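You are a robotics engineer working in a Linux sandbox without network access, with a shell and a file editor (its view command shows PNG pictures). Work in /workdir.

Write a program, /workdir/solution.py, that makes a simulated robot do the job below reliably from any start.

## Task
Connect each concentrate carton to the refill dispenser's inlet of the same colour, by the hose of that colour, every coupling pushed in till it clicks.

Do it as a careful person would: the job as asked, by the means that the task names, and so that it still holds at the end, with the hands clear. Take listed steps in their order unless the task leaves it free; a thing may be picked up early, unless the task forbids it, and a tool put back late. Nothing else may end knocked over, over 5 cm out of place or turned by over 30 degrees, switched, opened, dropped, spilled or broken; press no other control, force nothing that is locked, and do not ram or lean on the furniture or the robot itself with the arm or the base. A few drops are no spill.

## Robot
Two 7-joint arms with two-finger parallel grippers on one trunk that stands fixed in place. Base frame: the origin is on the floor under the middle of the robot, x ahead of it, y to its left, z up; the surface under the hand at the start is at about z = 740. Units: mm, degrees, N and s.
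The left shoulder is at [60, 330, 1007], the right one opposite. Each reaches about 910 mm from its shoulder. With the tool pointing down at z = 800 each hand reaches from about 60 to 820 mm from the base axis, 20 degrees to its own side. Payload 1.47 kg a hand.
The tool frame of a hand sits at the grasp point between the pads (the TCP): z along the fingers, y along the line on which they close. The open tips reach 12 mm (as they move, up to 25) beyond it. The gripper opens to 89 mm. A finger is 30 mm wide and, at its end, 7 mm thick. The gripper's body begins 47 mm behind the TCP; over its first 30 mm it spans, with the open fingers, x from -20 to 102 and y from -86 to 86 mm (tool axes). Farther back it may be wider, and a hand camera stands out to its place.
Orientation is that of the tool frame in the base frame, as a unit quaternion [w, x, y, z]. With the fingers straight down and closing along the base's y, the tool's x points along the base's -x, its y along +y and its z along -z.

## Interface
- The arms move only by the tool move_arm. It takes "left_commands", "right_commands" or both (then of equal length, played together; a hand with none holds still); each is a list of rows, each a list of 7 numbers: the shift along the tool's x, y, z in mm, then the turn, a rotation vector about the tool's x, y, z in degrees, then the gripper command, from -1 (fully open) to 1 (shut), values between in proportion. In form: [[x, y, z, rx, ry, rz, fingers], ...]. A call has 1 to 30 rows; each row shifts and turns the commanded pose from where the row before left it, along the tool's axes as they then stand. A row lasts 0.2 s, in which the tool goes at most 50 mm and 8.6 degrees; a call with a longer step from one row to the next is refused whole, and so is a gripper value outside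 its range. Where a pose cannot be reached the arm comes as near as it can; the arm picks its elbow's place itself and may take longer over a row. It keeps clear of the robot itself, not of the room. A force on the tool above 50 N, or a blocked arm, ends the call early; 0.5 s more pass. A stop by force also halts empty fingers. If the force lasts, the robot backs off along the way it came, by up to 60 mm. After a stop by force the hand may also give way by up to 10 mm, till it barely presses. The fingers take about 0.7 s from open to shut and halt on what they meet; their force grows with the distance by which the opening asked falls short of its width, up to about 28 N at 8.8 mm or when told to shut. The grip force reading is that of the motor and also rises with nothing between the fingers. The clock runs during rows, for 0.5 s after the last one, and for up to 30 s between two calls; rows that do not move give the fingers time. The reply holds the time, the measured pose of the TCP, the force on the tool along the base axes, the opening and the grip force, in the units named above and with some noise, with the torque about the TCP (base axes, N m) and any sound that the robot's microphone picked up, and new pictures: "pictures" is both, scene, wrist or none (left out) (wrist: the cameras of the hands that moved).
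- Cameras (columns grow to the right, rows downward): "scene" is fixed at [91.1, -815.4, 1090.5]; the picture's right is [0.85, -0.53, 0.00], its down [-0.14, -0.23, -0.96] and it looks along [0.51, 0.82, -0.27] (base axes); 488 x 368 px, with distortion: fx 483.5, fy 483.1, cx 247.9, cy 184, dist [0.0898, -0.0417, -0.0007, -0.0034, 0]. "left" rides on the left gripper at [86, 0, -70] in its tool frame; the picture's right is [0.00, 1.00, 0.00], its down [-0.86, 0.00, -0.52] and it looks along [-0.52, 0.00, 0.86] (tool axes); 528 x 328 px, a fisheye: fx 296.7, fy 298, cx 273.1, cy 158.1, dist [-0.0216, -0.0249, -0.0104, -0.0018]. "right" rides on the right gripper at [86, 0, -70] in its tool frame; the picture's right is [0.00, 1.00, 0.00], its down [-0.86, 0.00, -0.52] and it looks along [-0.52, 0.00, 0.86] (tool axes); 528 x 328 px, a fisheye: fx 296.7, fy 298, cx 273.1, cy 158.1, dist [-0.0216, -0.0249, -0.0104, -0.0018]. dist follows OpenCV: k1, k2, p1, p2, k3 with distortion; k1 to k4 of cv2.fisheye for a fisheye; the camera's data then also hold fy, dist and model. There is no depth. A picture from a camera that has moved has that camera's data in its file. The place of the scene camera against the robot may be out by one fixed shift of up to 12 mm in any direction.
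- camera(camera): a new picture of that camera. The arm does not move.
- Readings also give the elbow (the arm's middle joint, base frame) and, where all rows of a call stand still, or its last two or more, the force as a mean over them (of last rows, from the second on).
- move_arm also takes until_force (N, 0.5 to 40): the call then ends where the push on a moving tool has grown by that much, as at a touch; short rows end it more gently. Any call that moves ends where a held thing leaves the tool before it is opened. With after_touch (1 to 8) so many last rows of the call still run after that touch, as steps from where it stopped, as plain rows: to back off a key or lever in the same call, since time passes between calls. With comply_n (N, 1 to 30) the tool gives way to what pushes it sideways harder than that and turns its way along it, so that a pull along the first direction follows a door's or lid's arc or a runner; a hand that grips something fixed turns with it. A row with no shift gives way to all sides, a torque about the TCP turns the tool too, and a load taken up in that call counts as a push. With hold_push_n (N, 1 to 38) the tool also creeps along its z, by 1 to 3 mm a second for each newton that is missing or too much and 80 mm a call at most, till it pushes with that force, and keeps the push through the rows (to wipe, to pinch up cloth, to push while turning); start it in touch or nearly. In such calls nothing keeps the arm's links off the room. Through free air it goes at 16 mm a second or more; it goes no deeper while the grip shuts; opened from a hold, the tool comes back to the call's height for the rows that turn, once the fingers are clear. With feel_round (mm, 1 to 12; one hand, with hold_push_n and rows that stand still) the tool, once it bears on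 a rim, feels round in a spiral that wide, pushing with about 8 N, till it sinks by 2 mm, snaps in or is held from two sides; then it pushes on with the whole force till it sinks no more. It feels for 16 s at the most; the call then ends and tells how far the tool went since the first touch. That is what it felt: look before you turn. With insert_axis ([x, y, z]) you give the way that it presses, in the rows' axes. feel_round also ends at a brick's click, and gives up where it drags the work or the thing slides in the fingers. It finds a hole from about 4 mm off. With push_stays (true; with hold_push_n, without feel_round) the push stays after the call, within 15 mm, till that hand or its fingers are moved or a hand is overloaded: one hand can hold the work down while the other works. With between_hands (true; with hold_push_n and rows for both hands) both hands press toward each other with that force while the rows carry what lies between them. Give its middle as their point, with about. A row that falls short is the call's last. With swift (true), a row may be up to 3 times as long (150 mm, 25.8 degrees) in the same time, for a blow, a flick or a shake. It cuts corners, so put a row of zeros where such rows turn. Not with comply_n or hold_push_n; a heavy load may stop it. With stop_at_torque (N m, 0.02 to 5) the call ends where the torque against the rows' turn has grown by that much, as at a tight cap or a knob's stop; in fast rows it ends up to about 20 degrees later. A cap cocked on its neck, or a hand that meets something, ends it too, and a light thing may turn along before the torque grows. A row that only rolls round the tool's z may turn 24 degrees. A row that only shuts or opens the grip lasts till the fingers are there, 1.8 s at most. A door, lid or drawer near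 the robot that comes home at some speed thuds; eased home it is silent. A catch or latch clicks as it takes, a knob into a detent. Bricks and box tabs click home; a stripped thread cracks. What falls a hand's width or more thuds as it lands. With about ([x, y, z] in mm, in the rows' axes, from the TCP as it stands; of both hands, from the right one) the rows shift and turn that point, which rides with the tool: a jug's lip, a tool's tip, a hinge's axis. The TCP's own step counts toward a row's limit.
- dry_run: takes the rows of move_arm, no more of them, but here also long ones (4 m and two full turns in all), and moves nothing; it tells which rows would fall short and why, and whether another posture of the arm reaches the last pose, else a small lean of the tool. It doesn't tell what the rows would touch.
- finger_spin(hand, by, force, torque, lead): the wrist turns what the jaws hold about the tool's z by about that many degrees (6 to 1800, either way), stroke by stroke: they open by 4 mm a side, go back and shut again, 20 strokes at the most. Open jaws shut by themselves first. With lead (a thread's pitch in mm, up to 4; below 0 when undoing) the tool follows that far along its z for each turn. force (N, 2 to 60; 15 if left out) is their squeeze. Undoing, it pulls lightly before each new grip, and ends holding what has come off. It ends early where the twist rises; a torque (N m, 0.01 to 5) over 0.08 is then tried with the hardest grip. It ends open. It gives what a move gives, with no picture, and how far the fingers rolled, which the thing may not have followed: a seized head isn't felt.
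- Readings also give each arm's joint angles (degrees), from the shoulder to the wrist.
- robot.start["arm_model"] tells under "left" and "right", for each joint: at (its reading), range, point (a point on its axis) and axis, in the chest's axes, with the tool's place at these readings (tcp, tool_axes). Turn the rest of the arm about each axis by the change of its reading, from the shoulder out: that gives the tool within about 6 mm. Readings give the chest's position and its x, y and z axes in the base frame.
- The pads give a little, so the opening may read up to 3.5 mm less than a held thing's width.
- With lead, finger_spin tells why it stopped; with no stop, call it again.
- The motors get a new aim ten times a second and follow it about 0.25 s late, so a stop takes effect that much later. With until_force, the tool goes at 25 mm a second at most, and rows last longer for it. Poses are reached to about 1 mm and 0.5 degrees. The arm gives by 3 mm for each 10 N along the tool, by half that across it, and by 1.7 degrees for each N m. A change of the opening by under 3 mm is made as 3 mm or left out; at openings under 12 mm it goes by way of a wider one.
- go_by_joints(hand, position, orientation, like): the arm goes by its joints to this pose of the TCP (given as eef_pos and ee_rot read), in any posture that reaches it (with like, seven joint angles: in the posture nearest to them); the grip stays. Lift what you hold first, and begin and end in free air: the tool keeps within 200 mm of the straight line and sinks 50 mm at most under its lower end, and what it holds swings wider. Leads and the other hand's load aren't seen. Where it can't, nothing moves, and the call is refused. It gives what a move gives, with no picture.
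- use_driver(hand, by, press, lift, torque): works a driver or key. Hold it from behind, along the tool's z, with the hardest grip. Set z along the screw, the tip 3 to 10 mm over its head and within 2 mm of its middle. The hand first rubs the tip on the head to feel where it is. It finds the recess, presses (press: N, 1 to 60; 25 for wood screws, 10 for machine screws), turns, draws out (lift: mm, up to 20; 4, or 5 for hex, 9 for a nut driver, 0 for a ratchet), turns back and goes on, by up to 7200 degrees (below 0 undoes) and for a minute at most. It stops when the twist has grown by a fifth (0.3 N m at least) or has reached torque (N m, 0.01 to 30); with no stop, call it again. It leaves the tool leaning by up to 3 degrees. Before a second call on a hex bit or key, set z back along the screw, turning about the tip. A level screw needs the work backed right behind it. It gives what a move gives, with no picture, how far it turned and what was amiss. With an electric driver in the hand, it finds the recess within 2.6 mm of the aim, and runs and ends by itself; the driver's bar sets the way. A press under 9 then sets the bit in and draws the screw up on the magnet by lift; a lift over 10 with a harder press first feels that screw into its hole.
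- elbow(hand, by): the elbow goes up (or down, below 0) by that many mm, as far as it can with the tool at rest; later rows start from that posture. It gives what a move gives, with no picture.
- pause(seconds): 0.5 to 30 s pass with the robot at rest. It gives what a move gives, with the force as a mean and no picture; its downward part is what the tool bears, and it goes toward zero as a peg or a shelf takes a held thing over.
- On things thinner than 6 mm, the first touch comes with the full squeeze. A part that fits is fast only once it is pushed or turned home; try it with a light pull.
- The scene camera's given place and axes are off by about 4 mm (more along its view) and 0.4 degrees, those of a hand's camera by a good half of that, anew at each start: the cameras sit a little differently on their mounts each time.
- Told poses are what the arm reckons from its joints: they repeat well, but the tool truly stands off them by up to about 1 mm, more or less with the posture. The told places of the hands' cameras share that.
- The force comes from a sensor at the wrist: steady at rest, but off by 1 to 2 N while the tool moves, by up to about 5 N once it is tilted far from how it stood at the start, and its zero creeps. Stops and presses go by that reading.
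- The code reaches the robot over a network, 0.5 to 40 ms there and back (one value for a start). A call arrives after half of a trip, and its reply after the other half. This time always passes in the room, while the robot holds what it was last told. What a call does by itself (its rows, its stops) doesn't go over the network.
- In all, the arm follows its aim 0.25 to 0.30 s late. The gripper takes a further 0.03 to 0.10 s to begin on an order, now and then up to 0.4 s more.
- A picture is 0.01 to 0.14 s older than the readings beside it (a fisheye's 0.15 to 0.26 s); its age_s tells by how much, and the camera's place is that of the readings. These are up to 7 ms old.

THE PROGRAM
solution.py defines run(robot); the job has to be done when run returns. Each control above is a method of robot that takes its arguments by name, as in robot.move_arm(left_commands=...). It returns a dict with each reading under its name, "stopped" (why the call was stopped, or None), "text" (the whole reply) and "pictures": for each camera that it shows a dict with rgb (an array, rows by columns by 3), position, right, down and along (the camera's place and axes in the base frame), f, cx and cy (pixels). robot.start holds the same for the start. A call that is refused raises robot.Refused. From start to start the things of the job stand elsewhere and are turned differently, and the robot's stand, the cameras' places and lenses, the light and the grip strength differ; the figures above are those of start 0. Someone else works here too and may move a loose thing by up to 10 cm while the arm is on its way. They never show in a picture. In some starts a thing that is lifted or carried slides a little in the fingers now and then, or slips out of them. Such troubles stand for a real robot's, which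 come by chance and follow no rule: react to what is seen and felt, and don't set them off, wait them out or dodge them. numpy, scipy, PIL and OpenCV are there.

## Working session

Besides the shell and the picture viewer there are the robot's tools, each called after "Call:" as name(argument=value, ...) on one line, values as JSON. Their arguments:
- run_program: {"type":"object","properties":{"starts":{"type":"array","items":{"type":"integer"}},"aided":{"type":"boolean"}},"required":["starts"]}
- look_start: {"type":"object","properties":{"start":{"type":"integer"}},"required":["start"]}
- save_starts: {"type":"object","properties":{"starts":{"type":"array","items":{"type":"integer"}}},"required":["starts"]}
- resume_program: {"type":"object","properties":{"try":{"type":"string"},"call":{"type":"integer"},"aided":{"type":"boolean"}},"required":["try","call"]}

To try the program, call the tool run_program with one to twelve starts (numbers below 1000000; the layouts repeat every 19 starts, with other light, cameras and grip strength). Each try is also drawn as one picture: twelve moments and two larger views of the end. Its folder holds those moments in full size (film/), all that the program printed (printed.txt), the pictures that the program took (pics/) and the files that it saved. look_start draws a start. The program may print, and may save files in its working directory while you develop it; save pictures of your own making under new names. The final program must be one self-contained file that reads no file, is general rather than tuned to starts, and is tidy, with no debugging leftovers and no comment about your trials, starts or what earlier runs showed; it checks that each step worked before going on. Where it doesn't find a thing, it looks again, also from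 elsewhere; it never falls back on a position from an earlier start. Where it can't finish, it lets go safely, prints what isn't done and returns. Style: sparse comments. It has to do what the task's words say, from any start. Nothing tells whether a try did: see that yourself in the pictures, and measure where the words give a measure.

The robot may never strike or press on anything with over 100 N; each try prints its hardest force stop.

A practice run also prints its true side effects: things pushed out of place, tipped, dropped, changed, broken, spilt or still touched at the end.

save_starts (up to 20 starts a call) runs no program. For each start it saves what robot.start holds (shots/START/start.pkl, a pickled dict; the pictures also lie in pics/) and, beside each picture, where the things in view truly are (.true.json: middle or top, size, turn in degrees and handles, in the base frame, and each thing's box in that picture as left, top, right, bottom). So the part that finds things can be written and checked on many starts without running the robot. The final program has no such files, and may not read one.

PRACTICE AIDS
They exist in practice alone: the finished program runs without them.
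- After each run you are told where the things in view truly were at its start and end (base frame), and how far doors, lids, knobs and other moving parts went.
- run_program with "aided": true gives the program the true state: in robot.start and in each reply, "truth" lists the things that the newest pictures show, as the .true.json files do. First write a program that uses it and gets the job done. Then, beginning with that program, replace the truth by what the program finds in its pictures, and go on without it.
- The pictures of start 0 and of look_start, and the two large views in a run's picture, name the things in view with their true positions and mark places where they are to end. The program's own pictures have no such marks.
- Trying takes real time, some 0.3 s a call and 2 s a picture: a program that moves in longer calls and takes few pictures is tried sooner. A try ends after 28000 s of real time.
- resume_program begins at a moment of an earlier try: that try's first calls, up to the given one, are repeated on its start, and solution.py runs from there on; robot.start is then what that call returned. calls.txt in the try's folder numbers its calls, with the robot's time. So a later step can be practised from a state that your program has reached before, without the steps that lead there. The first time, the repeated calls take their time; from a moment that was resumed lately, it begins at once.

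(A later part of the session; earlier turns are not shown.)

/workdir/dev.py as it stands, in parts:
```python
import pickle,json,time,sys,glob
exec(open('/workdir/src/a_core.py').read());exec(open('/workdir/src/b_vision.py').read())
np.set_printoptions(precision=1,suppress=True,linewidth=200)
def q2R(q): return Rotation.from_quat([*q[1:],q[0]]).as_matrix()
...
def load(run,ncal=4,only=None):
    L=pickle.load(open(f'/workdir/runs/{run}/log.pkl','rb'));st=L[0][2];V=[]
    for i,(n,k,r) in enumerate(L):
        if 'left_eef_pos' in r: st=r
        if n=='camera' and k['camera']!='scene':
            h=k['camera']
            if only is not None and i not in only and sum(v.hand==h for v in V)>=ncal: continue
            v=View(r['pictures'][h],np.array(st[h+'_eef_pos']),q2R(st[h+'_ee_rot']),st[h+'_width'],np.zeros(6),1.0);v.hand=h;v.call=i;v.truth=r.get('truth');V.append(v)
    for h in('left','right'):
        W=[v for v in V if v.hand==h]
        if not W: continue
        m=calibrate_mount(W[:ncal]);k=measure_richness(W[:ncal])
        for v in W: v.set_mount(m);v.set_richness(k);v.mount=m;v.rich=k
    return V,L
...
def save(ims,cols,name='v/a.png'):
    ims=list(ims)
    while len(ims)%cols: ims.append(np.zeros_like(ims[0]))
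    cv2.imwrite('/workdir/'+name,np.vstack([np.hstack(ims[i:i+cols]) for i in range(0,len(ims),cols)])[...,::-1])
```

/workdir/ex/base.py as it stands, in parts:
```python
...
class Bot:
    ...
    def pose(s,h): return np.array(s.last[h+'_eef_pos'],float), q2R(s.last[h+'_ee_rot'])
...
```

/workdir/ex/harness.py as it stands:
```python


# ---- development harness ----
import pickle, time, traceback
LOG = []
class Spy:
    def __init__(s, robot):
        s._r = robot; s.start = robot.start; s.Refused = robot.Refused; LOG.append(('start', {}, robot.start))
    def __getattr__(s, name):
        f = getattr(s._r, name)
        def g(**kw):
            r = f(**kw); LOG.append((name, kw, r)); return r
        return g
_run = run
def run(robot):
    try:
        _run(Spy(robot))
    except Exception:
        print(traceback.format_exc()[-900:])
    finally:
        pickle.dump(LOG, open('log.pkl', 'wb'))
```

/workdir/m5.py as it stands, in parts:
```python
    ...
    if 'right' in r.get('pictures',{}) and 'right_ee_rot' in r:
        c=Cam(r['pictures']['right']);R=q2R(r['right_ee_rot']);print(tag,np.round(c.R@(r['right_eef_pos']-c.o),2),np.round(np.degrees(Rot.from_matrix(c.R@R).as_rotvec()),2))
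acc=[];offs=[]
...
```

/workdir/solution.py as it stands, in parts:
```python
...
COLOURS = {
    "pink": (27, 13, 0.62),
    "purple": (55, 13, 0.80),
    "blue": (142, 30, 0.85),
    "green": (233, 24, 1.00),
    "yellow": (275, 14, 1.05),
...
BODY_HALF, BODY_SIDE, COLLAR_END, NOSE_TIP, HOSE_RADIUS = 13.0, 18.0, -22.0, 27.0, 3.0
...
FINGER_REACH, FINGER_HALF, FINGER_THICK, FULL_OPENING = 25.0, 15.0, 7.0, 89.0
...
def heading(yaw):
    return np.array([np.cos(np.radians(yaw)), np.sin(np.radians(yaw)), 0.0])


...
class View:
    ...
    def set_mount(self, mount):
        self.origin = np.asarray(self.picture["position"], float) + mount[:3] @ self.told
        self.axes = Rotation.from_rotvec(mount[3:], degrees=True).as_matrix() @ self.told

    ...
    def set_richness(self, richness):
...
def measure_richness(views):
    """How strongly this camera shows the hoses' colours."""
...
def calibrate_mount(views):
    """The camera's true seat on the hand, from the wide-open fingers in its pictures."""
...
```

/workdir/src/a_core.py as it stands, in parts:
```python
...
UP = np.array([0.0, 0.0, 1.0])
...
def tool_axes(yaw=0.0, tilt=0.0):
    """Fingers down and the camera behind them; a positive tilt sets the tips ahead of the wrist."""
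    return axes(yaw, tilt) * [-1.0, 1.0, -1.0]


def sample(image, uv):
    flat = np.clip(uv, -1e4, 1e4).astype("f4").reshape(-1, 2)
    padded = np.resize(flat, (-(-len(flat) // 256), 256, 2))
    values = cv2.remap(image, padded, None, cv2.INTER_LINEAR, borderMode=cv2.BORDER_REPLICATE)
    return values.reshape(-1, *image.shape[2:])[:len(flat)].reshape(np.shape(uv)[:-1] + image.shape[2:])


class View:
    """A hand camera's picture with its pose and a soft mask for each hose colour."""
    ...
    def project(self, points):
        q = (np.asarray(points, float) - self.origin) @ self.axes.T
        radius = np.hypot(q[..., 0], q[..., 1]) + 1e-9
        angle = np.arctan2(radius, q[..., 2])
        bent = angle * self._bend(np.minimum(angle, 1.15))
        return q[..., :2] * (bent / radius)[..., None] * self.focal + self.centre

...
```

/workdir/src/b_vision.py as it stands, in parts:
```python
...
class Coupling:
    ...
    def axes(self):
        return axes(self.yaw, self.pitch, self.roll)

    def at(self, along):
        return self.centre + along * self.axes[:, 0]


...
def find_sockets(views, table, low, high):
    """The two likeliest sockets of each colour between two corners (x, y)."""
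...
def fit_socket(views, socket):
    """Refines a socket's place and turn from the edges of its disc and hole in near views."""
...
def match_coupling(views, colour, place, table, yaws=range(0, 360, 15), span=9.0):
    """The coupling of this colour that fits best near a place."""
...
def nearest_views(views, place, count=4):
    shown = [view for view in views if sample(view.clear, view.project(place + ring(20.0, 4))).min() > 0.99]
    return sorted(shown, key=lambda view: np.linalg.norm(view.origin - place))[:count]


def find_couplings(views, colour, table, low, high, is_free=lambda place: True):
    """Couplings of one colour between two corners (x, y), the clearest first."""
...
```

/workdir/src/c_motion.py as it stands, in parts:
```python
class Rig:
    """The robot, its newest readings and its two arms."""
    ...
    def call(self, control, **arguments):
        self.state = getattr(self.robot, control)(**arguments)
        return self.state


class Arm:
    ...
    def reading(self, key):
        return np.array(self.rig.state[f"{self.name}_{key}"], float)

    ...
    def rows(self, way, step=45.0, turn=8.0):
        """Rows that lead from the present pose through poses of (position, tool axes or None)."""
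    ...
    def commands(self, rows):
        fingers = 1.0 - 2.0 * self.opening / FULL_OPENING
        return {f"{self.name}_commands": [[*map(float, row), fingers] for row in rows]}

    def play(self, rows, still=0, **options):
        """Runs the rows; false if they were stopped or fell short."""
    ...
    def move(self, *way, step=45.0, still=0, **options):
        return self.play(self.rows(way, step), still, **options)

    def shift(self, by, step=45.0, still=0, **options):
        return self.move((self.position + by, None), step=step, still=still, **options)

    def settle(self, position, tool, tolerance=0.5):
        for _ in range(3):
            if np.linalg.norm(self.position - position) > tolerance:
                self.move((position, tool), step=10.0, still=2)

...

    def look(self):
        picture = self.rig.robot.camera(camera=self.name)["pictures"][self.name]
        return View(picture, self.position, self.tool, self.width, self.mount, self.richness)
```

View /workdir/v/a.png

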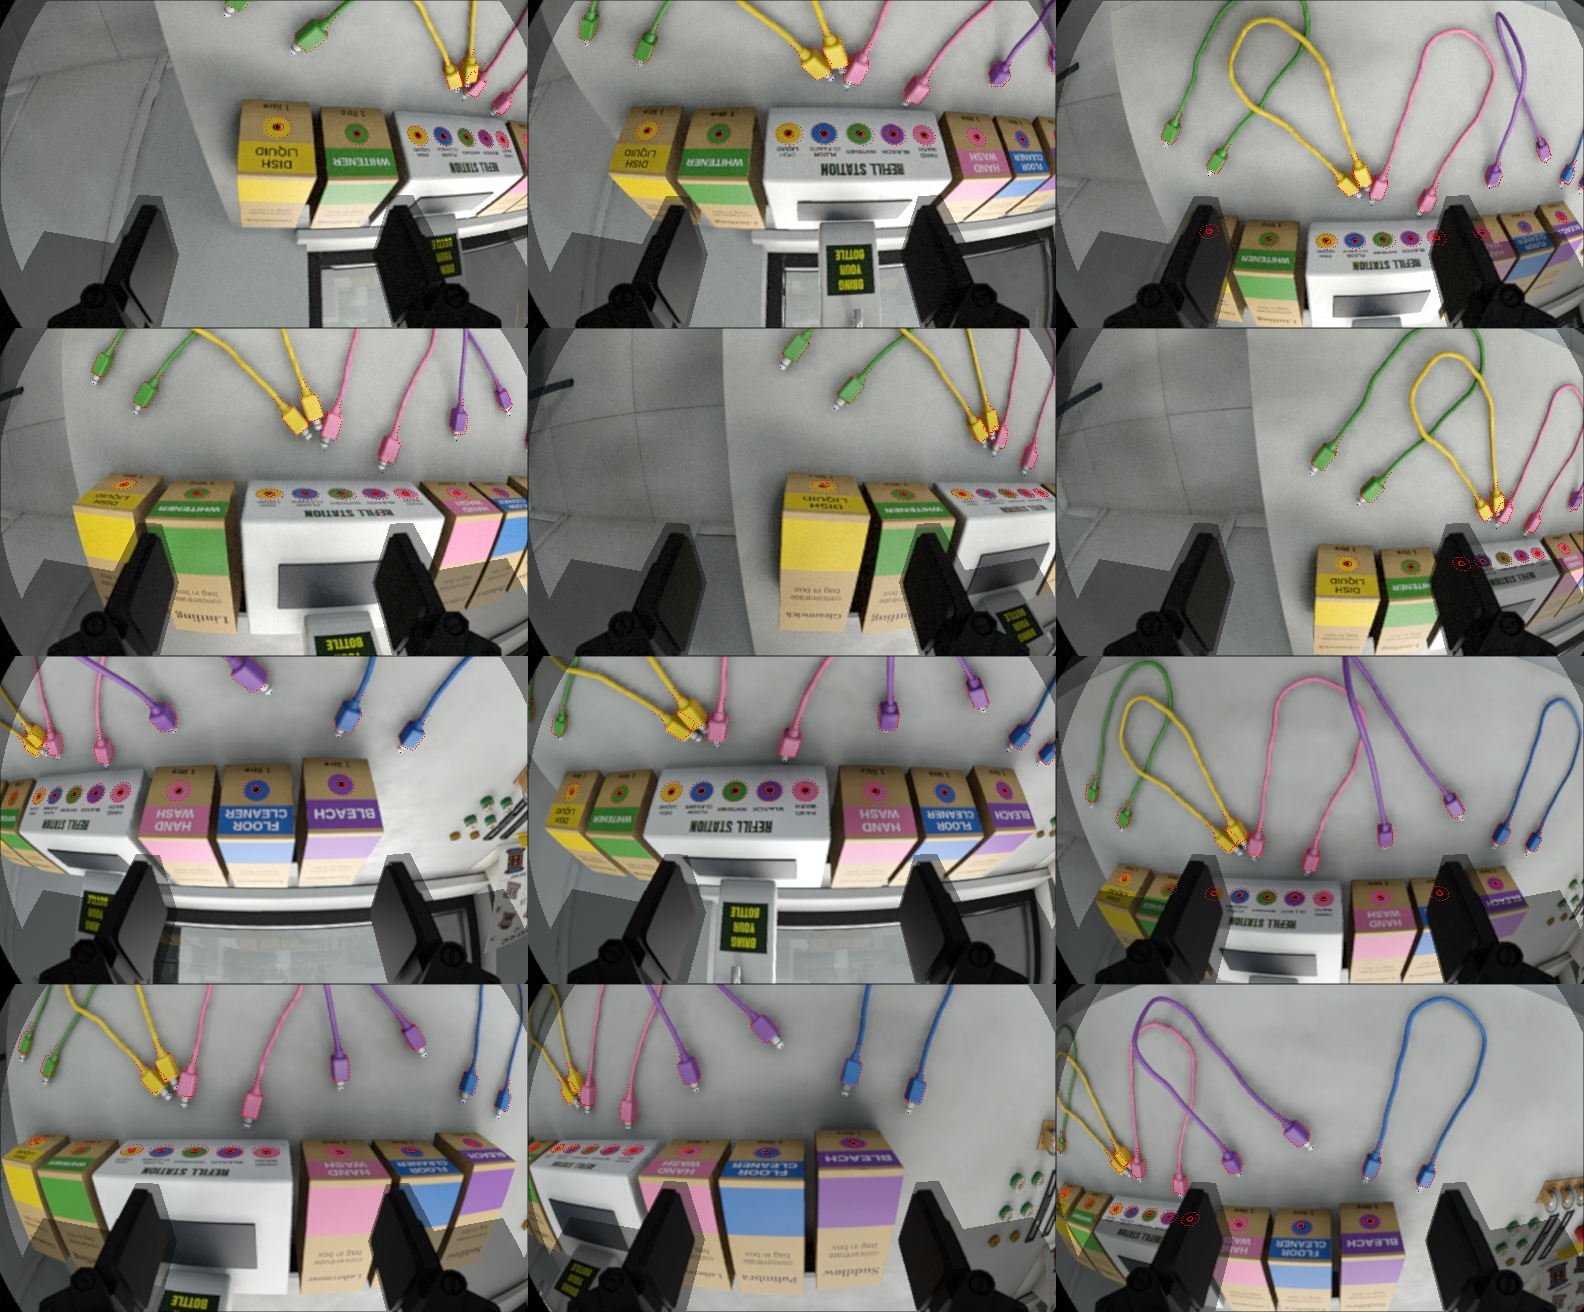

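```bash
cd /workdir && cat > ex/e5.py <<'EOF'


def run(robot):
    rig = Rig(robot); r, l = rig.arms
    r.move((np.array([380.0, -420, 1040]), tool_axes(0, 0)))
    for way in ([(np.array([500.0, -200, 800]), tool_axes(0, 12))], [(np.array([500.0, -200, 800]), tool_axes(100, 12)), (np.array([700.0, 300, 800]), tool_axes(0, 12))]):
        rep = robot.dry_run(**r.commands(r.rows(way, 1e4, 170)))
        print({k: v for k, v in rep.items() if k not in ('truth', 'text')}); print(rep['text'][:600])
    r.opening = 30
    r.move((np.array([420.0, -160, 900]), tool_axes(-90, 0)))
    l.move((np.array([420.0, 120, 960]), tool_axes(-70, 55)), still=1); l.look()
    r.move((np.array([420.0, -160, 900]), tool_axes(0, 0)), still=1); l.look()
    r.move((np.array([380.0, -420, 1040]), tool_axes(0, 0)))
    l.move((np.array([380.0, 420, 1040]), tool_axes(0, 0)))
    for arm in (r, l):
        print(arm.reading('joint angles'))
        for like in ([70,-28,-38,115,-17,85,-140], [-70,-28,60,115,20,85,150]):
            try:
                rep = rig.call('go_by_joints', hand=arm.name, position=[380.0, 420 * arm.side, 1040.0], orientation=[0, 0, 1, 0], like=like)
                print(arm.name, rep['time'], arm.reading('joint angles'), arm.reading('elbow'), rep['stopped'], [v for k, v in rep.items() if 'allow' in k])
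            except robot.Refused as e: print('refused', e)
            ok = []
            for yaw in (-170, -130, -90, -60, -30, 0, 30, 45, 60, 90, 130, 170):
                rep = robot.dry_run(**arm.commands(arm.rows([(np.array([500.0, 230 * arm.side, 860]), tool_axes(yaw, 12)), (np.array([500.0, 230 * arm.side, 765]), None), (np.array([620.0, 100 * arm.side, 800]), tool_axes(0, 12))], 1e4, 180)))
                ok.append((yaw, 'short' not in rep['text']))
            print(ok)
EOF
cat src/a_core.py src/c_motion.py ex/e5.py ex/harness.py > solution.py
```

```text
(no output)
```

Call:
run_program(starts=[7], aided=true)

```text
start 7: the program ran to its end; ended at 35 s after 62 calls; force stops 0; side effects: none; picture: runs/009_start7/film.png
truly, at the start (base frame, mm): purple hose middle [479.0, 92.0, 746.0]; purple hose coupling middle [612.0, 125.0, 749.0], turned -91.0 degrees; purple hose coupling middle [615.0, 69.0, 749.0], turned -84.0 degrees; blue hose middle [505.0, 268.0, 744.0]; blue hose coupling middle [635.0, 324.0, 749.0], turned -83.0 degrees; blue hose coupling middle [644.0, 245.0, 749.0], turned -83.0 degrees; pink hose middle [488.0, 66.0, 746.0]; pink hose coupling middle [634.0, 88.0, 749.0], turned -93.0 degrees; pink hose coupling middle [611.0, 30.0, 749.0], turned -87.0 degrees; green hose middle [473.0, -215.0, 744.0]; green hose coupling middle [582.0, -305.0, 749.0], turned -113.0 degrees; green hose coupling middle [614.0, -231.0, 749.0], turned -113.0 degrees; yellow hose middle [503.0, -43.0, 744.0]; yellow hose coupling middle [608.0, -137.0, 749.0], turned -118.0 degrees; yellow hose coupling middle [639.0, -72.0, 749.0], turned -116.0 degrees
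truly, at the end (base frame, mm): purple hose middle [479.0, 92.0, 746.0]; purple hose coupling middle [612.0, 125.0, 749.0], turned -91.0 degrees; purple hose coupling middle [615.0, 69.0, 749.0], turned -84.0 degrees; blue hose middle [505.0, 268.0, 744.0]; blue hose coupling middle [635.0, 324.0, 749.0], turned -83.0 degrees; blue hose coupling middle [644.0, 245.0, 749.0], turned -83.0 degrees; pink hose middle [488.0, 66.0, 746.0]; pink hose coupling middle [634.0, 88.0, 749.0], turned -93.0 degrees; pink hose coupling middle [611.0, 30.0, 749.0], turned -87.0 degrees; green hose middle [473.0, -215.0, 744.0]; green hose coupling middle [582.0, -305.0, 749.0], turned -113.0 degrees; green hose coupling middle [614.0, -231.0, 749.0], turned -113.0 degrees; yellow hose middle [503.0, -43.0, 744.0]; yellow hose coupling middle [608.0, -137.0, 749.0], turned -118.0 degrees; yellow hose coupling middle [639.0, -72.0, 749.0], turned -116.0 degrees
{'stopped': None, 'every row is in reach': '', 'pictures': {}}
every row is in reach
{'stopped': None, 'right hand would fall short': 'row 1, 2 (row 1: joint 2, 7 at its end (1 is at the shoulder); short by 149.0 mm and 44.0 degrees; no clear posture reaches the last pose from here)', 'pictures': {}}
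right hand would fall short: row 1, 2 (row 1: joint 2, 7 at its end (1 is at the shoulder); short by 149.0 mm and 44.0 degrees; no clear posture reaches the last pose from here)
[  39.6  -41.6  -40.2  130.7  -25.8   83.8 -169.7]
right 19.9 [  54.3  -51.2  -47.1  129.3  -35.    90.6 -160.1] [ -29.2 -520.2 1218. ] None []
[(-170, True), (-130, True), (-90, True), (-60, True), (-30, True), (0, True), (30, True), (45, True), (60, False), (90, False), (130, False), (170, False)]
right 26.6 [-74.2 -42.8  42.2 130.2  27.2  84.8 136.6] [  48.1 -156.  1248.1] None []
[(-170, False), (-130, False), (-90, False), (-60, False), (-30, True), (0, True), (30, True), (45, True), (60, True), (90, True), (130, True), (170, True)]
[  72.7  -68.1  -49.7  126.9  -47.   104.8 -146.4]
left 27.9 [  55.1  -51.3  -47.5  128.9  -34.9   91.1 -160.2] [ -25.9  520.8 1218.1] None []
[(-170, False), (-130, False), (-90, False), (-60, False), (-30, True), (0, True), (30, True), (45, True), (60, True), (90, True), (130, True), (170, True)]
left 34.6 [-74.7 -43.3  42.6 130.2  27.6  85.1 136.5] [  49.1  153.9 1247. ] None []
[(-170, True), (-130, True), (-90, True), (-60, True), (-30, True), (0, True), (30, True), (45, False), (60, False), (90, False), (130, False), (170, False)]
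```

```bash
cd /workdir && cat > t5.py <<'EOF'
from dev import *
L=pickle.load(open('runs/009_start7/log.pkl','rb'));T=[]
for n,k,r in L:
    if 'left_eef_pos' in r: st=r
    if n=='camera':
        v=View(r['pictures']['left'],np.array(st['left_eef_pos']),q2R(st['left_ee_rot']),88,np.zeros(6),1)
        p=np.array(st['right_eef_pos']);a=np.arange(-140,140,.4);z=np.arange(190,-40,-.4)
        P=p+a[None,:,None]*[1,0,0]+z[:,None,None]*UP
        im=(255*(sample(v.rgb,v.project(P))/255)**.6).astype(np.uint8)
        for g in range(-120,140,20): cv2.line(im,(int((g+140)/.4),0),(int((g+140)/.4),999),(255,255,0) if g else(255,0,0),1);cv2.putText(im,str(g),(int((g+140)/.4),12),0,.4,(255,0,0))
        for g in range(-20,190,20): cv2.line(im,(0,int((190-g)/.4)),(999,int((190-g)/.4)),(255,255,0) if g else(255,0,0),1);cv2.putText(im,str(g),(0,int((190-g)/.4)),0,.4,(255,0,0))
        T.append(im);print(v.origin,p)
save(T,2)
EOF
python3 t5.py
```

```text
[368.8 221.2 950.5] [ 419.4 -160.7  900.9]
[368.8 221.2 950.5] [ 420.4 -159.8  899.7]
```

View /workdir/v/a.png

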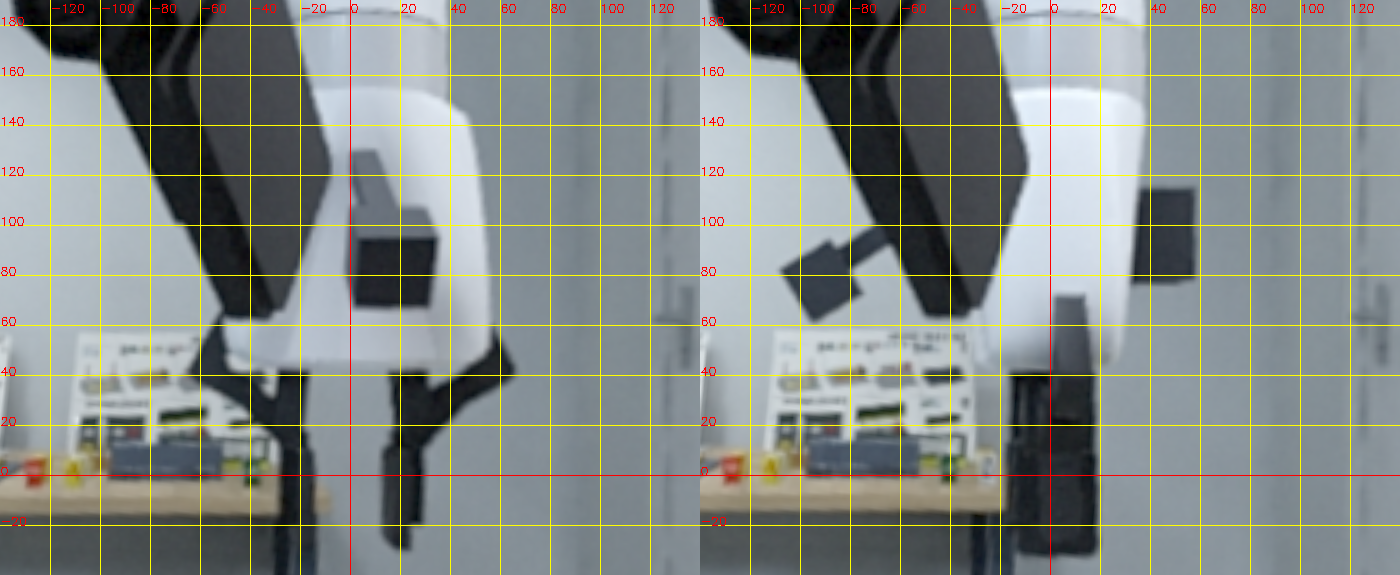

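```bash
cd /workdir && python3 - <<'EOF'
s=open('src/c_motion.py').read()
s=s.replace('''    def look(self):''','''    def reaches(self, way):
        reply = self.rig.robot.dry_run(**self.commands(self.rows(way, 250.0, 45.0)))
        return not any("fall short" in key for key in reply)

    def take_posture(self, joints):
        position = self.position
        try:
            self.rig.call("go_by_joints", hand=self.name, position=position.tolist(), like=list(joints),
                          orientation=np.roll(Rotation.from_matrix(tool_axes()).as_quat(), 1).tolist())
        except self.rig.robot.Refused:
            return False
        return True

    def look_from(self, position, tool):
        self.move((position, tool), still=1)
        return self.look()

    def look(self):''')
open('src/c_motion.py','w').write(s)
s=open('src/b_vision.py').read()
s+='''

def occupancy(views, points):
    """How surely something coloured is at each point: every view that shows the point must agree."""
    filled, seen = np.ones(points.shape[:-1]), 0
    for view in views:
        uv = view.project(points)
        shown = sample(view.clear, uv) > 0.99
        filled, seen = np.where(shown, np.minimum(filled, sample(view.coloured, uv)), filled), seen + shown
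    return filled * (seen >= 2)
'''
open('src/b_vision.py','w').write(s)
EOF
cat > src/d_job.py <<'EOF'


TABLE_HEIGHT, ROW_HEIGHT, GRIP_TILT, APPROACH_OPENING = 740.0, 100.0, 12.0, 26.0
GRIP_OFFSET = np.array([-9.9, 0.0, 20.6])  # the TCP in the frame of the coupling it holds
# Outermost points of a nearly shut hand in the tool frame: fingertips, knuckles, palm, camera, front box.
HAND_POINTS = np.array([[x, y * side, z] for side in (-1, 1) for x, y, z in (
    (-15, 20, 25.5), (15, 20, 25.5), (-15, 27, 16), (-8, 66, -40), (8, 66, -40), (-25, 52, -45), (25, 52, -45),
    (105, 18, -60), (-57, 20, -77))])
ELBOW_OUT, ELBOW_IN = (55, -45, -47, 125, -33, 90, -158), (-74, -42, 42, 128, 27, 85, 137)


@dataclass
class Plan:
    arm: Arm
    coupling: Coupling
    socket: Socket
    cost: float


def grip_pose(coupling, table, along=0.0):
    frame = axes(coupling.yaw, coupling.pitch if abs(coupling.pitch) > 6 else 0.0)
    tool = frame @ tool_axes(0, GRIP_TILT)
    position = coupling.centre + frame @ GRIP_OFFSET + along * heading(coupling.yaw)
    lowest = (position + HAND_POINTS @ tool.T)[:, 2].min()
    return position + UP * max(0.0, table + 0.7 - lowest), tool


def plug_pose(socket, gap):
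    frame = axes(socket.yaw)
    return socket.centre + frame @ (GRIP_OFFSET - [NOSE_TIP + gap, 0, 0]), frame @ tool_axes(0, GRIP_TILT)


def stretch(arm, pose):
    """How far the wrist is from the shoulder in this pose, as a share of what the arm manages."""
    position, tool = pose
    return np.linalg.norm(position - 250.0 * tool[:, 2] - arm.shoulder) / 715.0


class Job:
    def __init__(self, robot):
        self.rig = Rig(robot)
        self.table = TABLE_HEIGHT
        self.sockets, self.couplings, self.views = [], [], []
        self.setbacks = dict.fromkeys(COLOURS, 0)

    @property
    def face(self):
        return float(np.median([socket.centre[0] for socket in self.sockets]))

    def park(self, arm):
        position = arm.position
        if position[2] < self.table + 200:
            arm.move((np.array([position[0] - 20, position[1], self.table + 210]), None))
        arm.opening = FULL_OPENING
        arm.move((np.array([380.0, 420.0 * arm.side, self.table + 290]), tool_axes()))

    def scan_row(self):
        """Calibrates the hand cameras and finds the sockets."""
        views = []
        for arm in self.rig.arms:
            self.park(arm)
        for arm in self.rig.arms:
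            own = [arm.look()]
            for y in (270.0, 70.0):
                own.append(arm.look_from(np.array([390.0, y * arm.side, self.table + 210]), tool_axes(0, 28)))
            own.append(arm.look_from(np.array([330.0, 170.0 * arm.side, self.table + 250]), tool_axes(0, -8)))
            arm.mount, arm.richness = calibrate_mount(own), measure_richness(own)
            for view in own:
                view.set_mount(arm.mount)
                view.set_richness(arm.richness)
            views += own
            self.park(arm)
        self.sockets = find_sockets(views, self.table, (440, -520), (820, 520))

    def survey(self):
        """Looks over the table and lists the couplings that lie free."""
        places = [socket.centre[1] for socket in self.sockets]
        middle, self.views = (min(places) + max(places)) / 2, []
        for arm in self.rig.arms:
            for back, aside, tilt in ((230, 270, 0), (100, 250, -8), (100, 80, -8), (230, 70, 0)):
                position = np.array([self.face - back, middle + aside * arm.side, self.table + 250])
                self.views.append(arm.look_from(position, tool_axes(0, tilt)))
            self.park(arm)
        low, high = (self.face - 350, middle - 480), (self.face - 10, middle + 520)
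        self.couplings = []
        for colour in COLOURS:
            wanted = len(self.open_sockets(colour))
            if wanted:
                self.couplings += find_couplings(self.views, colour, self.table, low, high, self.is_free)[:wanted]

    def open_sockets(self, colour):
        return [socket for socket in self.sockets if socket.colour == colour and not socket.plugged]

    def is_free(self, place):
        return all(np.linalg.norm(place - socket.centre + 14 * socket.inward) > 22 for socket in self.sockets)

    def clears_row(self, pose):
        points = pose[0] + HAND_POINTS @ pose[1].T
        low = points[points[:, 2] < self.table + ROW_HEIGHT + 4]
        for socket in self.sockets:
            local = (low - socket.centre) @ axes(socket.yaw)
            if ((np.abs(local[:, 1]) < 50) & (local[:, 0] > -3)).any():
                return False
            if socket.plugged and ((local > [-32, -11, -45]) & (local < [0, 11, 12])).all(axis=1).any():
                return False
        return True

    def entry(self, views, coupling):
        """Where along a coupling's line the fingers come down most freely, and what that costs."""
        along = np.arange(-100.0, 75.0, 2.5)
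        aside = np.concatenate([side * (APPROACH_OPENING / 2 + np.arange(0.0, 14.1, 2.0)) for side in (-1, 1)])
        rise = np.arange(3.0, 66.0, 3.0)
        local = np.stack(np.meshgrid(along, aside, rise, indexing="ij"), axis=-1)
        points = np.r_[coupling.centre[:2], self.table] + local @ axes(coupling.yaw).T
        filled = occupancy(views, points)
        for other in self.couplings:
            if np.linalg.norm(other.centre - coupling.centre) > 12:
                inside = np.abs((points - other.at(7.0)) @ other.axes) < [20, 7, 8]
                filled[inside.all(axis=-1)] = 1.5
        filled[(np.abs(local[..., 1]) > APPROACH_OPENING / 2 + 8.5) & (local[..., 2] < 10)] = 0
        blocked = np.clip(filled - 0.3, 0, None).max(axis=2).sum(axis=1) * 0.1
        options = []
        for start in np.arange(-75.0, 56.0, 2.5):
            if self.clears_row(grip_pose(coupling, self.table, max(start, 0.0))):
                landing = blocked[(along > start - 24) & (along < start + 13)].sum()
                swept = blocked[(along > min(start, 0) - 20) & (along < max(start, 0) + 10)].sum()
                options.append((4.0 * landing + 0.4 * swept + 0.02 * abs(start) * (1 + (start < 0)), start))
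        return min(options, default=(np.inf, 0.0))

    def pairings(self, colour):
        """Which free end goes to which socket, with a cost for moving it toward its twin."""
        ends = [coupling for coupling in self.couplings if coupling.colour == colour]
        sockets = sorted(self.open_sockets(colour), key=lambda socket: socket.centre[1])
        if len(ends) == 1:
            nearest = min(sockets, key=lambda socket: abs(socket.centre[1] - ends[0].centre[1]))
            return [(ends[0], nearest, -2.0 if len(sockets) == 1 else 4.0)]
        ends.sort(key=lambda coupling: coupling.centre[1])
        span = sockets[-1].centre[1] - sockets[0].centre[1] if ends else 0.0
        return [(end, socket, span / 100 + max(0.0, side * (end.centre[1] - socket.centre[1])) / 40)
                for end, socket, side in zip(ends, sockets, (-1, 1))]

    def plans(self):
        plans = []
        for colour in COLOURS:
            for coupling, socket, cost in self.pairings(colour):
                cost += self.entry(nearest_views(self.views, coupling.centre), coupling)[0] + 3 * self.setbacks[colour]
                for arm in self.rig.arms:
                    far = max(stretch(arm, grip_pose(coupling, self.table)), stretch(arm, plug_pose(socket, -14)))
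                    if far < 1.02 and np.isfinite(cost):
                        plans.append(Plan(arm, coupling, socket, cost + far))
        return sorted(plans, key=lambda plan: plan.cost)

    def ready_arm(self, arm, way):
        """From its parking place, gets the arm into a posture in which it can go this way."""
        if arm.reaches(way):
            return True
        postures = (ELBOW_IN, ELBOW_OUT) if arm.reading("joint angles")[6] < 0 else (ELBOW_OUT, ELBOW_IN)
        return any(arm.take_posture(joints) and arm.reaches(way) for joints in postures)

    def measure_socket(self, arm, socket):
        position, tool = plug_pose(socket, 0.0)
        frame = axes(socket.yaw)
        arm.move((position + frame @ [-50, 0, 130], tool))
        views = [arm.look_from(position + frame @ offset, tool)
                 for offset in ([-40, 25, 75], [-15, 0, 50], [-40, -25, 75])]
        seen = fit_socket(views, socket)
        note("socket", socket.colour, socket.centre, seen and (seen.centre, round(seen.yaw, 1), round(seen.score, 2)))
        if seen:
            socket.centre, socket.yaw = seen.centre, seen.yaw if abs(seen.yaw) > 2.5 else 0.0
        return seen is not None

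    def back_up_carton(self, arm, socket):
        """Slides a carton that stands forward back to its rail, so that it can take the push."""
        position, tool = plug_pose(socket, -12.0)
        position = position + UP * 14
        arm.opening = 0.0
        arm.move((position + UP * 60, tool), (position, tool), step=20.0)
        travel = max(self.face - socket.centre[0], 0.0) + 18.0
        arm.move((position + [travel, 0, 0], tool_axes(0, GRIP_TILT)), step=3.0, until_force=18)
        moved = arm.position[0] - position[0] - 5.0
        arm.shift([-12.0, 0, 0])
        arm.shift([0, 0, 60.0])
        arm.grip(FULL_OPENING)
        socket.centre, socket.yaw = socket.centre + [min(moved, self.face - socket.centre[0]), 0, 0], 0.0
        note("backed", moved)

    def ready_socket(self, arm, socket):
        if not self.measure_socket(arm, socket):
            return False
        if socket.centre[0] < self.face - 5 or abs(socket.yaw) > 4:
            self.back_up_carton(arm, socket)
            return self.measure_socket(arm, socket)
        return True

    def pick_up(self, arm, coupling):
        """Grips a coupling by its body; returns its pose in the tool frame."""
        position, tool = grip_pose(coupling, self.table)
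        frame = axes(coupling.yaw)
        arm.move((arm.position + UP * 30, None), (position + UP * 140, tool))
        views = [arm.look_from(position + frame @ offset, tool)
                 for offset in ([0, 0, 130], [-10, 40, 85], [-10, -40, 85], [0, 0, 55])]
        seen = match_coupling(views, coupling.colour, coupling.centre, self.table, coupling.yaw + np.arange(-20, 21, 10))
        cost, start = self.entry(views, seen)
        note("coupling", seen.centre, "ypr", np.array([seen.yaw, seen.pitch, seen.roll]), round(seen.score, 2), "entry", start, round(cost, 1))
        if seen.score < 0.4 or not np.isfinite(cost):
            return None
        position, tool = grip_pose(seen, self.table)
        landing = position + start * heading(seen.yaw)
        arm.opening = APPROACH_OPENING + 7.0 * abs(np.sin(np.radians(2 * seen.roll)))
        arm.move((landing + UP * 65, tool), still=3)
        ok = arm.move((landing, tool), step=4.0, until_force=6)
        if not ok: note("blocked at", arm.position - landing)
        if start:
            ok = arm.move((position, tool), step=4.0, until_force=6)
            if not ok: note("slide blocked at", arm.position - position)
        if np.linalg.norm(arm.position - position) > 5:
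            return None
        arm.settle(position, tool, 0.8)
        arm.grip(0.0)
        if not 16.5 < arm.width < 20.0:
            note("width", arm.width)
            return None
        centre = (seen.centre - arm.position) @ arm.tool * [1, 0, 1]
        return centre, tool_axes(0, GRIP_TILT).T

    def carry(self, arm, way):
        for _ in range(3):
            if arm.move(*way, step=5.0, until_force=7):
                return arm.width > 15
            note("carry stopped", arm.position, arm.force, arm.rig.state["stopped"])
            if arm.width < 15:
                return False
            way = way[-1:]
        return False

    def press_home(self, arm, socket, face_position):
        """Pushes the held coupling's nose in; true once it has clicked."""
        inward, first = socket.inward, None
        rest = arm.force
        for _ in range(45):
            force = arm.force - rest
            push, depth = -force @ inward, (arm.position - face_position) @ inward
            if first is None and push > 3:
                first = depth
            entered = first is not None and (depth > 4.5 or depth - first > 2.0)
            if push > 38 or depth > 19 or (push > 13 and not entered):
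                note("no click: push %.0f depth %.1f first %s" % (push, depth, first))
                return False
            give = 0.08 * (force + push * inward) if entered else 0.0
            arm.shift((2.5 if first is None else 1.8) * inward + give, still=2)
            if arm.rig.state.get("heard"):
                note("heard", arm.rig.state["heard"], "push %.0f first %.1f depth %.1f" % (push, first or 0, (arm.position - face_position) @ inward), force)
                return True
        return False

    def relax(self, arm):
        for _ in range(4):
            force = arm.force
            if np.linalg.norm(force) > 4:
                arm.shift(force * [0.3, 0.12, 0.12], still=2)

    def plug_in(self, arm, socket, hold):
        centre, frame = hold
        tool = axes(socket.yaw) @ frame.T
        at_face = socket.centre - tool @ (centre + NOSE_TIP * frame[:, 0])
        before = at_face - 7 * socket.inward
        height = at_face[2] + 42
        here = arm.position
        lifted = np.array([min(here[0], self.face - 75), here[1], height])
        over = before - 25 * socket.inward + UP * 42
        if not self.carry(arm, [(here + UP * 25, None), (lifted, None), (over, tool)]):
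            return False
        arm.play([], still=1)
        arm.look()
        if not self.carry(arm, [(before + UP * 42, tool), (before, tool)]):
            return False
        for search in (0, 4, 7):
            arm.play([], still=2)
            arm.settle(before, tool)
            if search:
                arm.shift(5 * socket.inward)
                arm.play([], still=5, hold_push_n=10, feel_round=search, insert_axis=(arm.tool.T @ socket.inward).tolist())
                note("felt", arm.position - at_face, arm.rig.state["stopped"], arm.rig.state.get("heard"))
                self.relax(arm)
            if self.press_home(arm, socket, at_face):
                self.relax(arm)
                return True
            self.relax(arm)
            arm.move((before, tool), step=4.0)
        return False

    def let_go(self, arm):
        if arm.opening < APPROACH_OPENING:
            arm.grip(APPROACH_OPENING + 2)
        arm.shift(UP * 55 + [-4.0, 0, 0], step=12.0)

    def connect(self, plan):
        arm, socket = plan.arm, plan.socket
        if not self.ready_socket(arm, socket):
            return False
        hold = self.pick_up(arm, plan.coupling)
        socket.plugged = hold is not None and self.plug_in(arm, socket, hold)
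        self.let_go(arm)
        return socket.plugged

    def work(self):
        self.scan_row()
        for _ in range(16):
            if all(socket.plugged for socket in self.sockets):
                break
            self.survey()
            for plan in self.plans():
                grip, plug = grip_pose(plan.coupling, self.table), plug_pose(plan.socket, -14)
                way = [(plug[0] + [-60, 0, 100], plug[1]), (grip[0] + UP * 130, grip[1]), grip,
                       (plug[0] + [-40, 0, 40], plug[1]), plug]
                if self.ready_arm(plan.arm, way):
                    note("--", len(LOG), plan.arm.name, plan.coupling.colour, plan.coupling.centre, round(plan.coupling.yaw), "to", round(plan.socket.centre[1]), "cost %.1f" % plan.cost)
                    if not self.connect(plan):
                        note("FAILED")
                        self.setbacks[plan.socket.colour] += 1
                    self.park(plan.arm)
                    break
            else:
                note("no plan", [(c.colour, c.centre, round(c.yaw)) for c in self.couplings])
                break


def run(robot):
    job = Job(robot)
    job.work()
    for socket in job.sockets:
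        if not socket.plugged:
            print(f"Not done: the {socket.colour} socket at y = {socket.centre[1]:.0f} mm has no hose.")
EOF
cat >> ex/harness.py <<'EOF'
        open('notes.txt', 'w').write('\n'.join(NOTES) + '\n')
NOTES = []
def note(*a):
    with np.printoptions(precision=1, suppress=True):
        NOTES.append(' '.join(str(x) for x in a).replace('np.float64', '').replace('array', ''))
EOF
cat > build.sh <<'EOF'
cd /workdir && cat src/[a-z]_*.py ex/harness.py > solution.py && python3 -c "import solution"
EOF
sh build.sh
```

```text
(no output)
```

Call:
run_program(starts=[0,7,15], aided=true)

```text
start 0: the program ran to its end; ended at 1168 s after 952 calls; force stops 1, the hardest at 50 N; side effects: none; picture: runs/010_start0/film.png
truly, at the start (base frame, mm): purple hose middle [404.0, 88.0, 744.0]; purple hose coupling middle [537.0, 134.0, 749.0], turned -88.0 degrees; purple hose coupling middle [542.0, 55.0, 749.0], turned -87.0 degrees; blue hose middle [334.0, 189.0, 745.0]; blue hose coupling middle [481.0, 180.0, 749.0], turned -110.0 degrees; blue hose coupling middle [424.0, 69.0, 750.0], turned -128.0 degrees; pink hose middle [435.0, -50.0, 744.0]; pink hose coupling middle [574.0, -26.0, 749.0], turned -97.0 degrees; pink hose coupling middle [564.0, -105.0, 749.0], turned -97.0 degrees; green hose middle [386.0, -344.0, 744.0]; green hose coupling middle [526.0, -369.0, 749.0], turned -84.0 degrees; green hose coupling middle [517.0, -289.0, 749.0], turned -84.0 degrees; yellow hose middle [455.0, -221.0, 744.0]; yellow hose coupling middle [594.0, -245.0, 749.0], turned -83.0 degrees; yellow hose coupling middle [585.0, -166.0, 749.0], turned -83.0 degrees; dish liquid carton middle [732.0, -355.0,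 790.0], turned -90.0 degrees
truly, at the end (base frame, mm): purple hose middle [521.0, 109.0, 753.0]; purple hose coupling middle [639.0, 235.0, 780.0], turned -89.0 degrees; purple hose coupling middle [632.0, -60.0, 749.0], turned -138.0 degrees; blue hose middle [364.0, 182.0, 744.0]; blue hose coupling middle [499.0, 153.0, 749.0], turned -120.0 degrees; blue hose coupling middle [474.0, 97.0, 749.0], turned -111.0 degrees; pink hose middle [513.0, -68.0, 753.0]; pink hose coupling middle [627.0, -84.0, 749.0], turned -114.0 degrees; pink hose coupling middle [638.0, -25.0, 779.0], turned -90.0 degrees; green hose middle [506.0, -182.0, 762.0]; green hose coupling middle [639.0, -268.0, 780.0], turned -91.0 degrees; green hose coupling middle [638.0, -105.0, 780.0], turned -90.0 degrees; yellow hose middle [507.0, -269.0, 759.0]; yellow hose coupling middle [639.0, -354.0, 780.0], turned -91.0 degrees; sweeper wheel middle [641.0, 582.0, 770.0], turned -90.0 degrees; sweeper wheel middle [641.0, 634.0, 770.0], turned -90.0 degrees
Not done: the pink socket at y = 54 mm has no hose.
Not done: the purple socket at y = -67 mm has no hose.
Not done: the blue socket at y = 145 mm has no hose.
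Not done: the blue socket at y = -146 mm has no hose.

start 7: the program ran to its end; ended at 1193 s after 950 calls; force stops 0; side effects: none; picture: runs/010_start7/film.png
truly, at the start (base frame, mm): purple hose middle [479.0, 92.0, 746.0]; purple hose coupling middle [612.0, 125.0, 749.0], turned -91.0 degrees; purple hose coupling middle [615.0, 69.0, 749.0], turned -84.0 degrees; blue hose middle [505.0, 268.0, 744.0]; blue hose coupling middle [635.0, 324.0, 749.0], turned -83.0 degrees; blue hose coupling middle [644.0, 245.0, 749.0], turned -83.0 degrees; pink hose middle [488.0, 66.0, 746.0]; pink hose coupling middle [634.0, 88.0, 749.0], turned -93.0 degrees; pink hose coupling middle [611.0, 30.0, 749.0], turned -87.0 degrees; green hose middle [473.0, -215.0, 744.0]; green hose coupling middle [582.0, -305.0, 749.0], turned -113.0 degrees; green hose coupling middle [614.0, -231.0, 749.0], turned -113.0 degrees; yellow hose middle [503.0, -43.0, 744.0]; yellow hose coupling middle [608.0, -137.0, 749.0], turned -118.0 degrees; yellow hose coupling middle [639.0, -72.0, 749.0], turned -116.0 degrees
truly, at the end (base frame, mm): purple hose middle [548.0, 231.0, 752.0]; purple hose coupling middle [656.0, 345.0, 790.0], turned -67.0 degrees; purple hose coupling middle [691.0, 140.0, 749.0], turned -110.0 degrees; blue hose middle [560.0, 242.0, 764.0]; blue hose coupling middle [688.0, 341.0, 779.0], turned -114.0 degrees; blue hose coupling middle [645.0, 57.0, 801.0], turned -137.0 degrees; pink hose middle [581.0, 211.0, 770.0]; pink hose coupling middle [655.0, 272.0, 780.0], turned -140.0 degrees; pink hose coupling middle [686.0, 73.0, 780.0], turned -88.0 degrees; green hose middle [542.0, -115.0, 752.0]; green hose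 coupling middle [678.0, -149.0, 780.0], turned -97.0 degrees; green hose coupling middle [666.0, -129.0, 749.0], turned -113.0 degrees; yellow hose middle [557.0, -169.0, 759.0]; yellow hose coupling middle [689.0, -255.0, 780.0], turned -91.0 degrees; yellow hose coupling middle [689.0, -86.0, 780.0], turned -89.0 degrees
Not done: the purple socket at y = 334 mm has no hose.
Not done: the purple socket at y = 33 mm has no hose.
Not done: the blue socket at y = -47 mm has no hose.
Not done: the green socket at y = -7 mm has no hose.

start 15: the program ran to its end; ended at 1502 s after 1156 calls; force stops 1, the hardest at 65 N; side effects: none; picture: runs/010_start15/film.png
truly, at the start (base frame, mm): purple hose middle [329.0, 139.0, 774.0]; purple hose coupling middle [421.0, 245.0, 751.0], turned -41.0 degrees; purple hose coupling middle [464.0, 155.0, 752.0], turned 8.0 degrees; blue hose middle [347.0, 406.0, 744.0]; blue hose coupling middle [488.0, 413.0, 749.0], turned -103.0 degrees; blue hose coupling middle [469.0, 336.0, 749.0], turned -103.0 degrees; pink hose middle [365.0, 60.0, 744.0]; pink hose coupling middle [508.0, 58.0, 749.0], turned -105.0 degrees; pink hose coupling middle [482.0, -16.0, 749.0], turned -106.0 degrees; green hose middle [311.0, -177.0, 744.0]; green hose coupling middle [397.0, -288.0, 749.0], turned -126.0 degrees; green hose coupling middle [442.0, -229.0, 749.0], turned -129.0 degrees; yellow hose middle [357.0, -117.0, 748.0]; yellow hose coupling middle [477.0, -55.0, 749.0], turned -49.0 degrees; yellow hose coupling middle [462.0, -37.0, 749.0], turned -69.0 degrees; whitener carton middle [632.0, -165.0, 790.0], turned -90.0 degrees
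truly, at the end (base frame, mm): purple hose middle [443.0, 171.0, 779.0]; purple hose coupling middle [521.0, 311.0, 779.0], turned 99.0 degrees; purple hose coupling middle [539.0, 37.0, 780.0], turned 87.0 degrees; blue hose middle [400.0, 151.0, 754.0]; blue hose coupling middle [536.0, 234.0, 780.0], turned -86.0 degrees; blue hose coupling middle [518.0, 24.0, 749.0], turned -122.0 degrees; pink hose middle [398.0, 88.0, 751.0]; pink hose coupling middle [539.0, 155.0, 780.0], turned -90.0 degrees; pink hose coupling middle [512.0, -32.0, 749.0], turned -119.0 degrees; green hose middle [443.0, -53.0, 791.0]; green hose coupling middle [539.0, -165.0, 780.0], turned -91.0 degrees; green hose coupling middle [538.0, -3.0, 780.0], turned -92.0 degrees; yellow hose middle [406.0, -184.0, 758.0]; yellow hose coupling middle [518.0, -256.0, 779.0], turned 84.0 degrees; yellow hose coupling middle [491.0, -276.0, 749.0], turned 56.0 degrees; bleach carton middle [614.0, 326.0, 790.0], turned -81.0 degrees
Not done: the pink socket at y = 76 mm has no hose.
Not done: the blue socket at y = -43 mm has no hose.
Not done: the yellow socket at y = -257 mm has no hose.
Not done: the yellow socket at y = -85 mm has no hose.
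```

```bash
cd /workdir; ls runs/010_start0 | head; cut -c1-200 runs/010_start0/notes.txt | head -120
```

```text
calls.txt
film
film.png
log.pkl
notes.txt
pics
printed.txt
solution.py
-- 38 left pink [570.8 -25.1 749.2] -7 to 56 cost 1.6
socket pink [650.  56. 780.] (([644. ,  56.4, 783.7]), (-0.6), np.float32(1.0))
backed 7.194788248148484
socket pink [650.   56.4 783.7] (([647.3,  55.6, 782.2]), (-0.1), np.float32(1.0))
coupling [575.5 -25.1 744. ] ypr [-6.4  5.5 -2.5] 0.94 entry 0.0 0.0
no click: push 38 depth 11.6 first 7.8727373914070995
felt [10.6  5.8 -8.4] None None
no click: push 32 depth 21.7 first 10.772737391407077
felt [21.3  4.8  3.2] None None
no click: push 0 depth 20.9 first None
FAILED
-- 161 right yellow [ 591.6 -245.5  749.4] 6 to -355 cost 2.4
socket yellow [ 650. -355.  780.] (([ 647.2, -355.9,  781.7]), (0.0), np.float32(1.0))
coupling [ 591.8 -245.6  748.7] ypr [6.4 2.3 1.4] 1.0 entry 0.0 0.0
heard snap push 24 first 6.4 depth 16.9 [-24.    1.5   4.3]
-- 231 right yellow [ 585.7 -169.2  750.6] 31 to -184 cost -1.2
socket yellow [ 650. -184.  780.] (([ 652.3, -185.7,  778. ]), (-0.2), np.float32(1.0))
coupling [ 587.8 -168.1  747.6] ypr [31.2  4.3  2.8] 1.0 entry 0.0 0.0
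heard snap push 16 first 3.1 depth 11.5 [-15.7   0.3   3.9]
-- 296 right green [ 513.7 -290.1  748.6] 7 to -106 cost 2.4
socket green [ 650. -106.  780.] (([ 650.1, -105.9,  780.2]), (0.3), np.float32(1.0))
coupling [ 514. -290.  749.] ypr [7.4 2.  0.9] 0.78 entry 0.0 0.0
heard snap push 27 first 3.4 depth 13.3 [-26.8  -2.3   7.1]
-- 362 right green [ 617.2 -279.1  747.4] -19 to -265 cost -1.1
socket green [ 650. -265.  780.] (([ 657.3, -266.5,  773.8]), (-0.1), np.float32(1.0))
coupling [ 617.4 -278.9  746.6] ypr [-19.1   1.4   3. ] 0.93 entry -17.5 1.4
no click: push 16 depth -4.6 first -4.743002332617607
felt [ 1.5 -6.7  4.6] stopped in row 5 (right hand): it sank and bears again, or is held from two sides; the commanded pose is now the measured one None
no click: push 17 depth 1.7 first 1.3569976673824158
felt [ 1.6 -4.   3.8] stopped in row 5 (right hand): it sank and bears again, or is held from two sides; the commanded pose is now the measured one None
no click: push 15 depth 2.0 first 0.9569976673824385
FAILED
-- 442 right green [ 623.2 -261.9  748.1] -16 to -266 cost 1.8
socket green [ 657.3 -266.5  773.8] (([ 650. , -268.3,  779.1]), (-0.0), np.float32(1.0))
coupling [ 622.9 -261.4  747.8] ypr [-14.7   5.4   9.8] 0.91 entry 0.0 0.0
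heard snap push 30 first 3.3 depth 15.2 [-29.8   0.9   7.4]
-- 512 left purple [534.6 134.4 748.4] 2 to 236 cost 3.7
socket purple [650. 236. 780.] (([649.6, 234.3, 779.2]), (-0.0), np.float32(1.0))
coupling [535.1 135.  748.4] ypr [2.4 3.5 0.4] 0.46 entry 0.0 0.0
heard snap push 23 first 3.7 depth 14.9 [-22.8   4.1   3.7]
-- 580 right purple [559.4  46.4 749.7] -30 to -64 cost -1.2
socket purple [650. -64. 780.] (([657. , -66.8, 773.6]), (-0.4), np.float32(1.0))
coupling [559.8  44.6 748.4] ypr [-30.2  -0.5  -2.5] 0.59 entry -5.0 0.4
carry stopped [585.  -64.7 832.3] [-2.6  0.3 -0.4] stopped in row 3 (right hand): the force on the tool changed by as much as was asked; the commanded pose now lies on the row's line, as far along as 
carry stopped [586.5 -62.9 819.4] [-4.   0.4 -0.6] stopped in row 4 (right hand): the force on the tool changed by as much as was asked; the commanded pose now lies on the row's line, as far along as 
carry stopped [588.  -62.6 811.8] [-2.6  0.2 -0.2] stopped in row 4 (right hand): the force on the tool changed by as much as was asked; the commanded pose now lies on the row's line, as far along as 
FAILED
-- 631 left blue [496.5 154.4 747.7] -28 to 146 cost 4.2
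socket blue [650. 146. 780.] (([653.1, 145.3, 776.2]), (0.4), np.float32(1.0))
coupling [497.3 154.6 749. ] ypr [-28.1   2.    0.3] 0.32 entry 12.5 0.7
FAILED
-- 669 left blue [496.9 154.7 749.2] -29 to 145 cost 7.2
socket blue [653.1 145.3 776.2] (([661.2, 145.7, 769.6]), (-0.6), np.float32(1.0))
coupling [498.7 154.1 746.8] ypr [-28.7   1.9  -2.2] 0.34 entry 12.5 0.6
FAILED
-- 707 right pink [ 578.9 -139.4  747.4] -37 to -25 cost 7.8
socket pink [650. -25. 780.] (([648.5, -26.1, 780.5]), (-0.0), np.float32(1.0))
coupling [ 576.6 -139.3  749.2] ypr [-37.9   0.3  -0.9] 0.94 entry 12.5 0.5
heard snap push 19 first 3.8 depth 14.4 [-19.1  -5.1   4. ]
-- 779 right blue [471.3  99.2 750.2] -22 to -145 cost 10.2
socket blue [ 650. -145.  780.] (([ 648.1, -146.2,  780.7]), (-0.2), np.float32(1.0))
coupling [472.2  97.9 747.9] ypr [-20.7   3.    4.6] 0.18 entry 15.0 0.7
FAILED
-- 817 left pink [612.4 -70.3 744.3] -20 to 56 cost 11.8
socket pink [647.3  55.6 782.2] (([658.5,  53.8, 772. ]), (0.3), np.float32(1.0))
coupling [609.7 -68.9 749.5] ypr [-19.4   2.4   0.9] 0.96 entry -35.0 17.0
blocked at [ 0.7 -0.7 12.2]
slide blocked at [-12.8   1.    3.9]
FAILED
-- 858 left blue [496.2 154.6 747.2] -29 to 146 cost 13.2
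socket blue [661.2 145.7 769.6] (([652. , 144.8, 776.9]), (0.0), np.float32(1.0))
coupling [497.6 154.7 748.2] ypr [-28.8  -0.1  -2. ] 0.33 entry 12.5 0.7
FAILED
-- 896 left blue [496.3 154.7 749.5] -29 to 145 cost 16.2
socket blue [652.  144.8 776.9] (([648.5, 144.3, 780.8]), (0.3), np.float32(1.0))
coupling [498.1 154.  747.3] ypr [-29.1   1.1  -2.8] 0.33 entry 12.5 0.6
FAILED
-- 934 left blue [496.  153.5 751.1] -28 to 144 cost 19.2
socket blue [648.5 144.3 780.8] (([659.1, 144.7, 770.6]), (-0.5), np.float32(1.0))
coupling [498.5 153.9 747.3] ypr [-28.2   1.4  -0.5] 0.34 entry 12.5 0.6
FAILED
```

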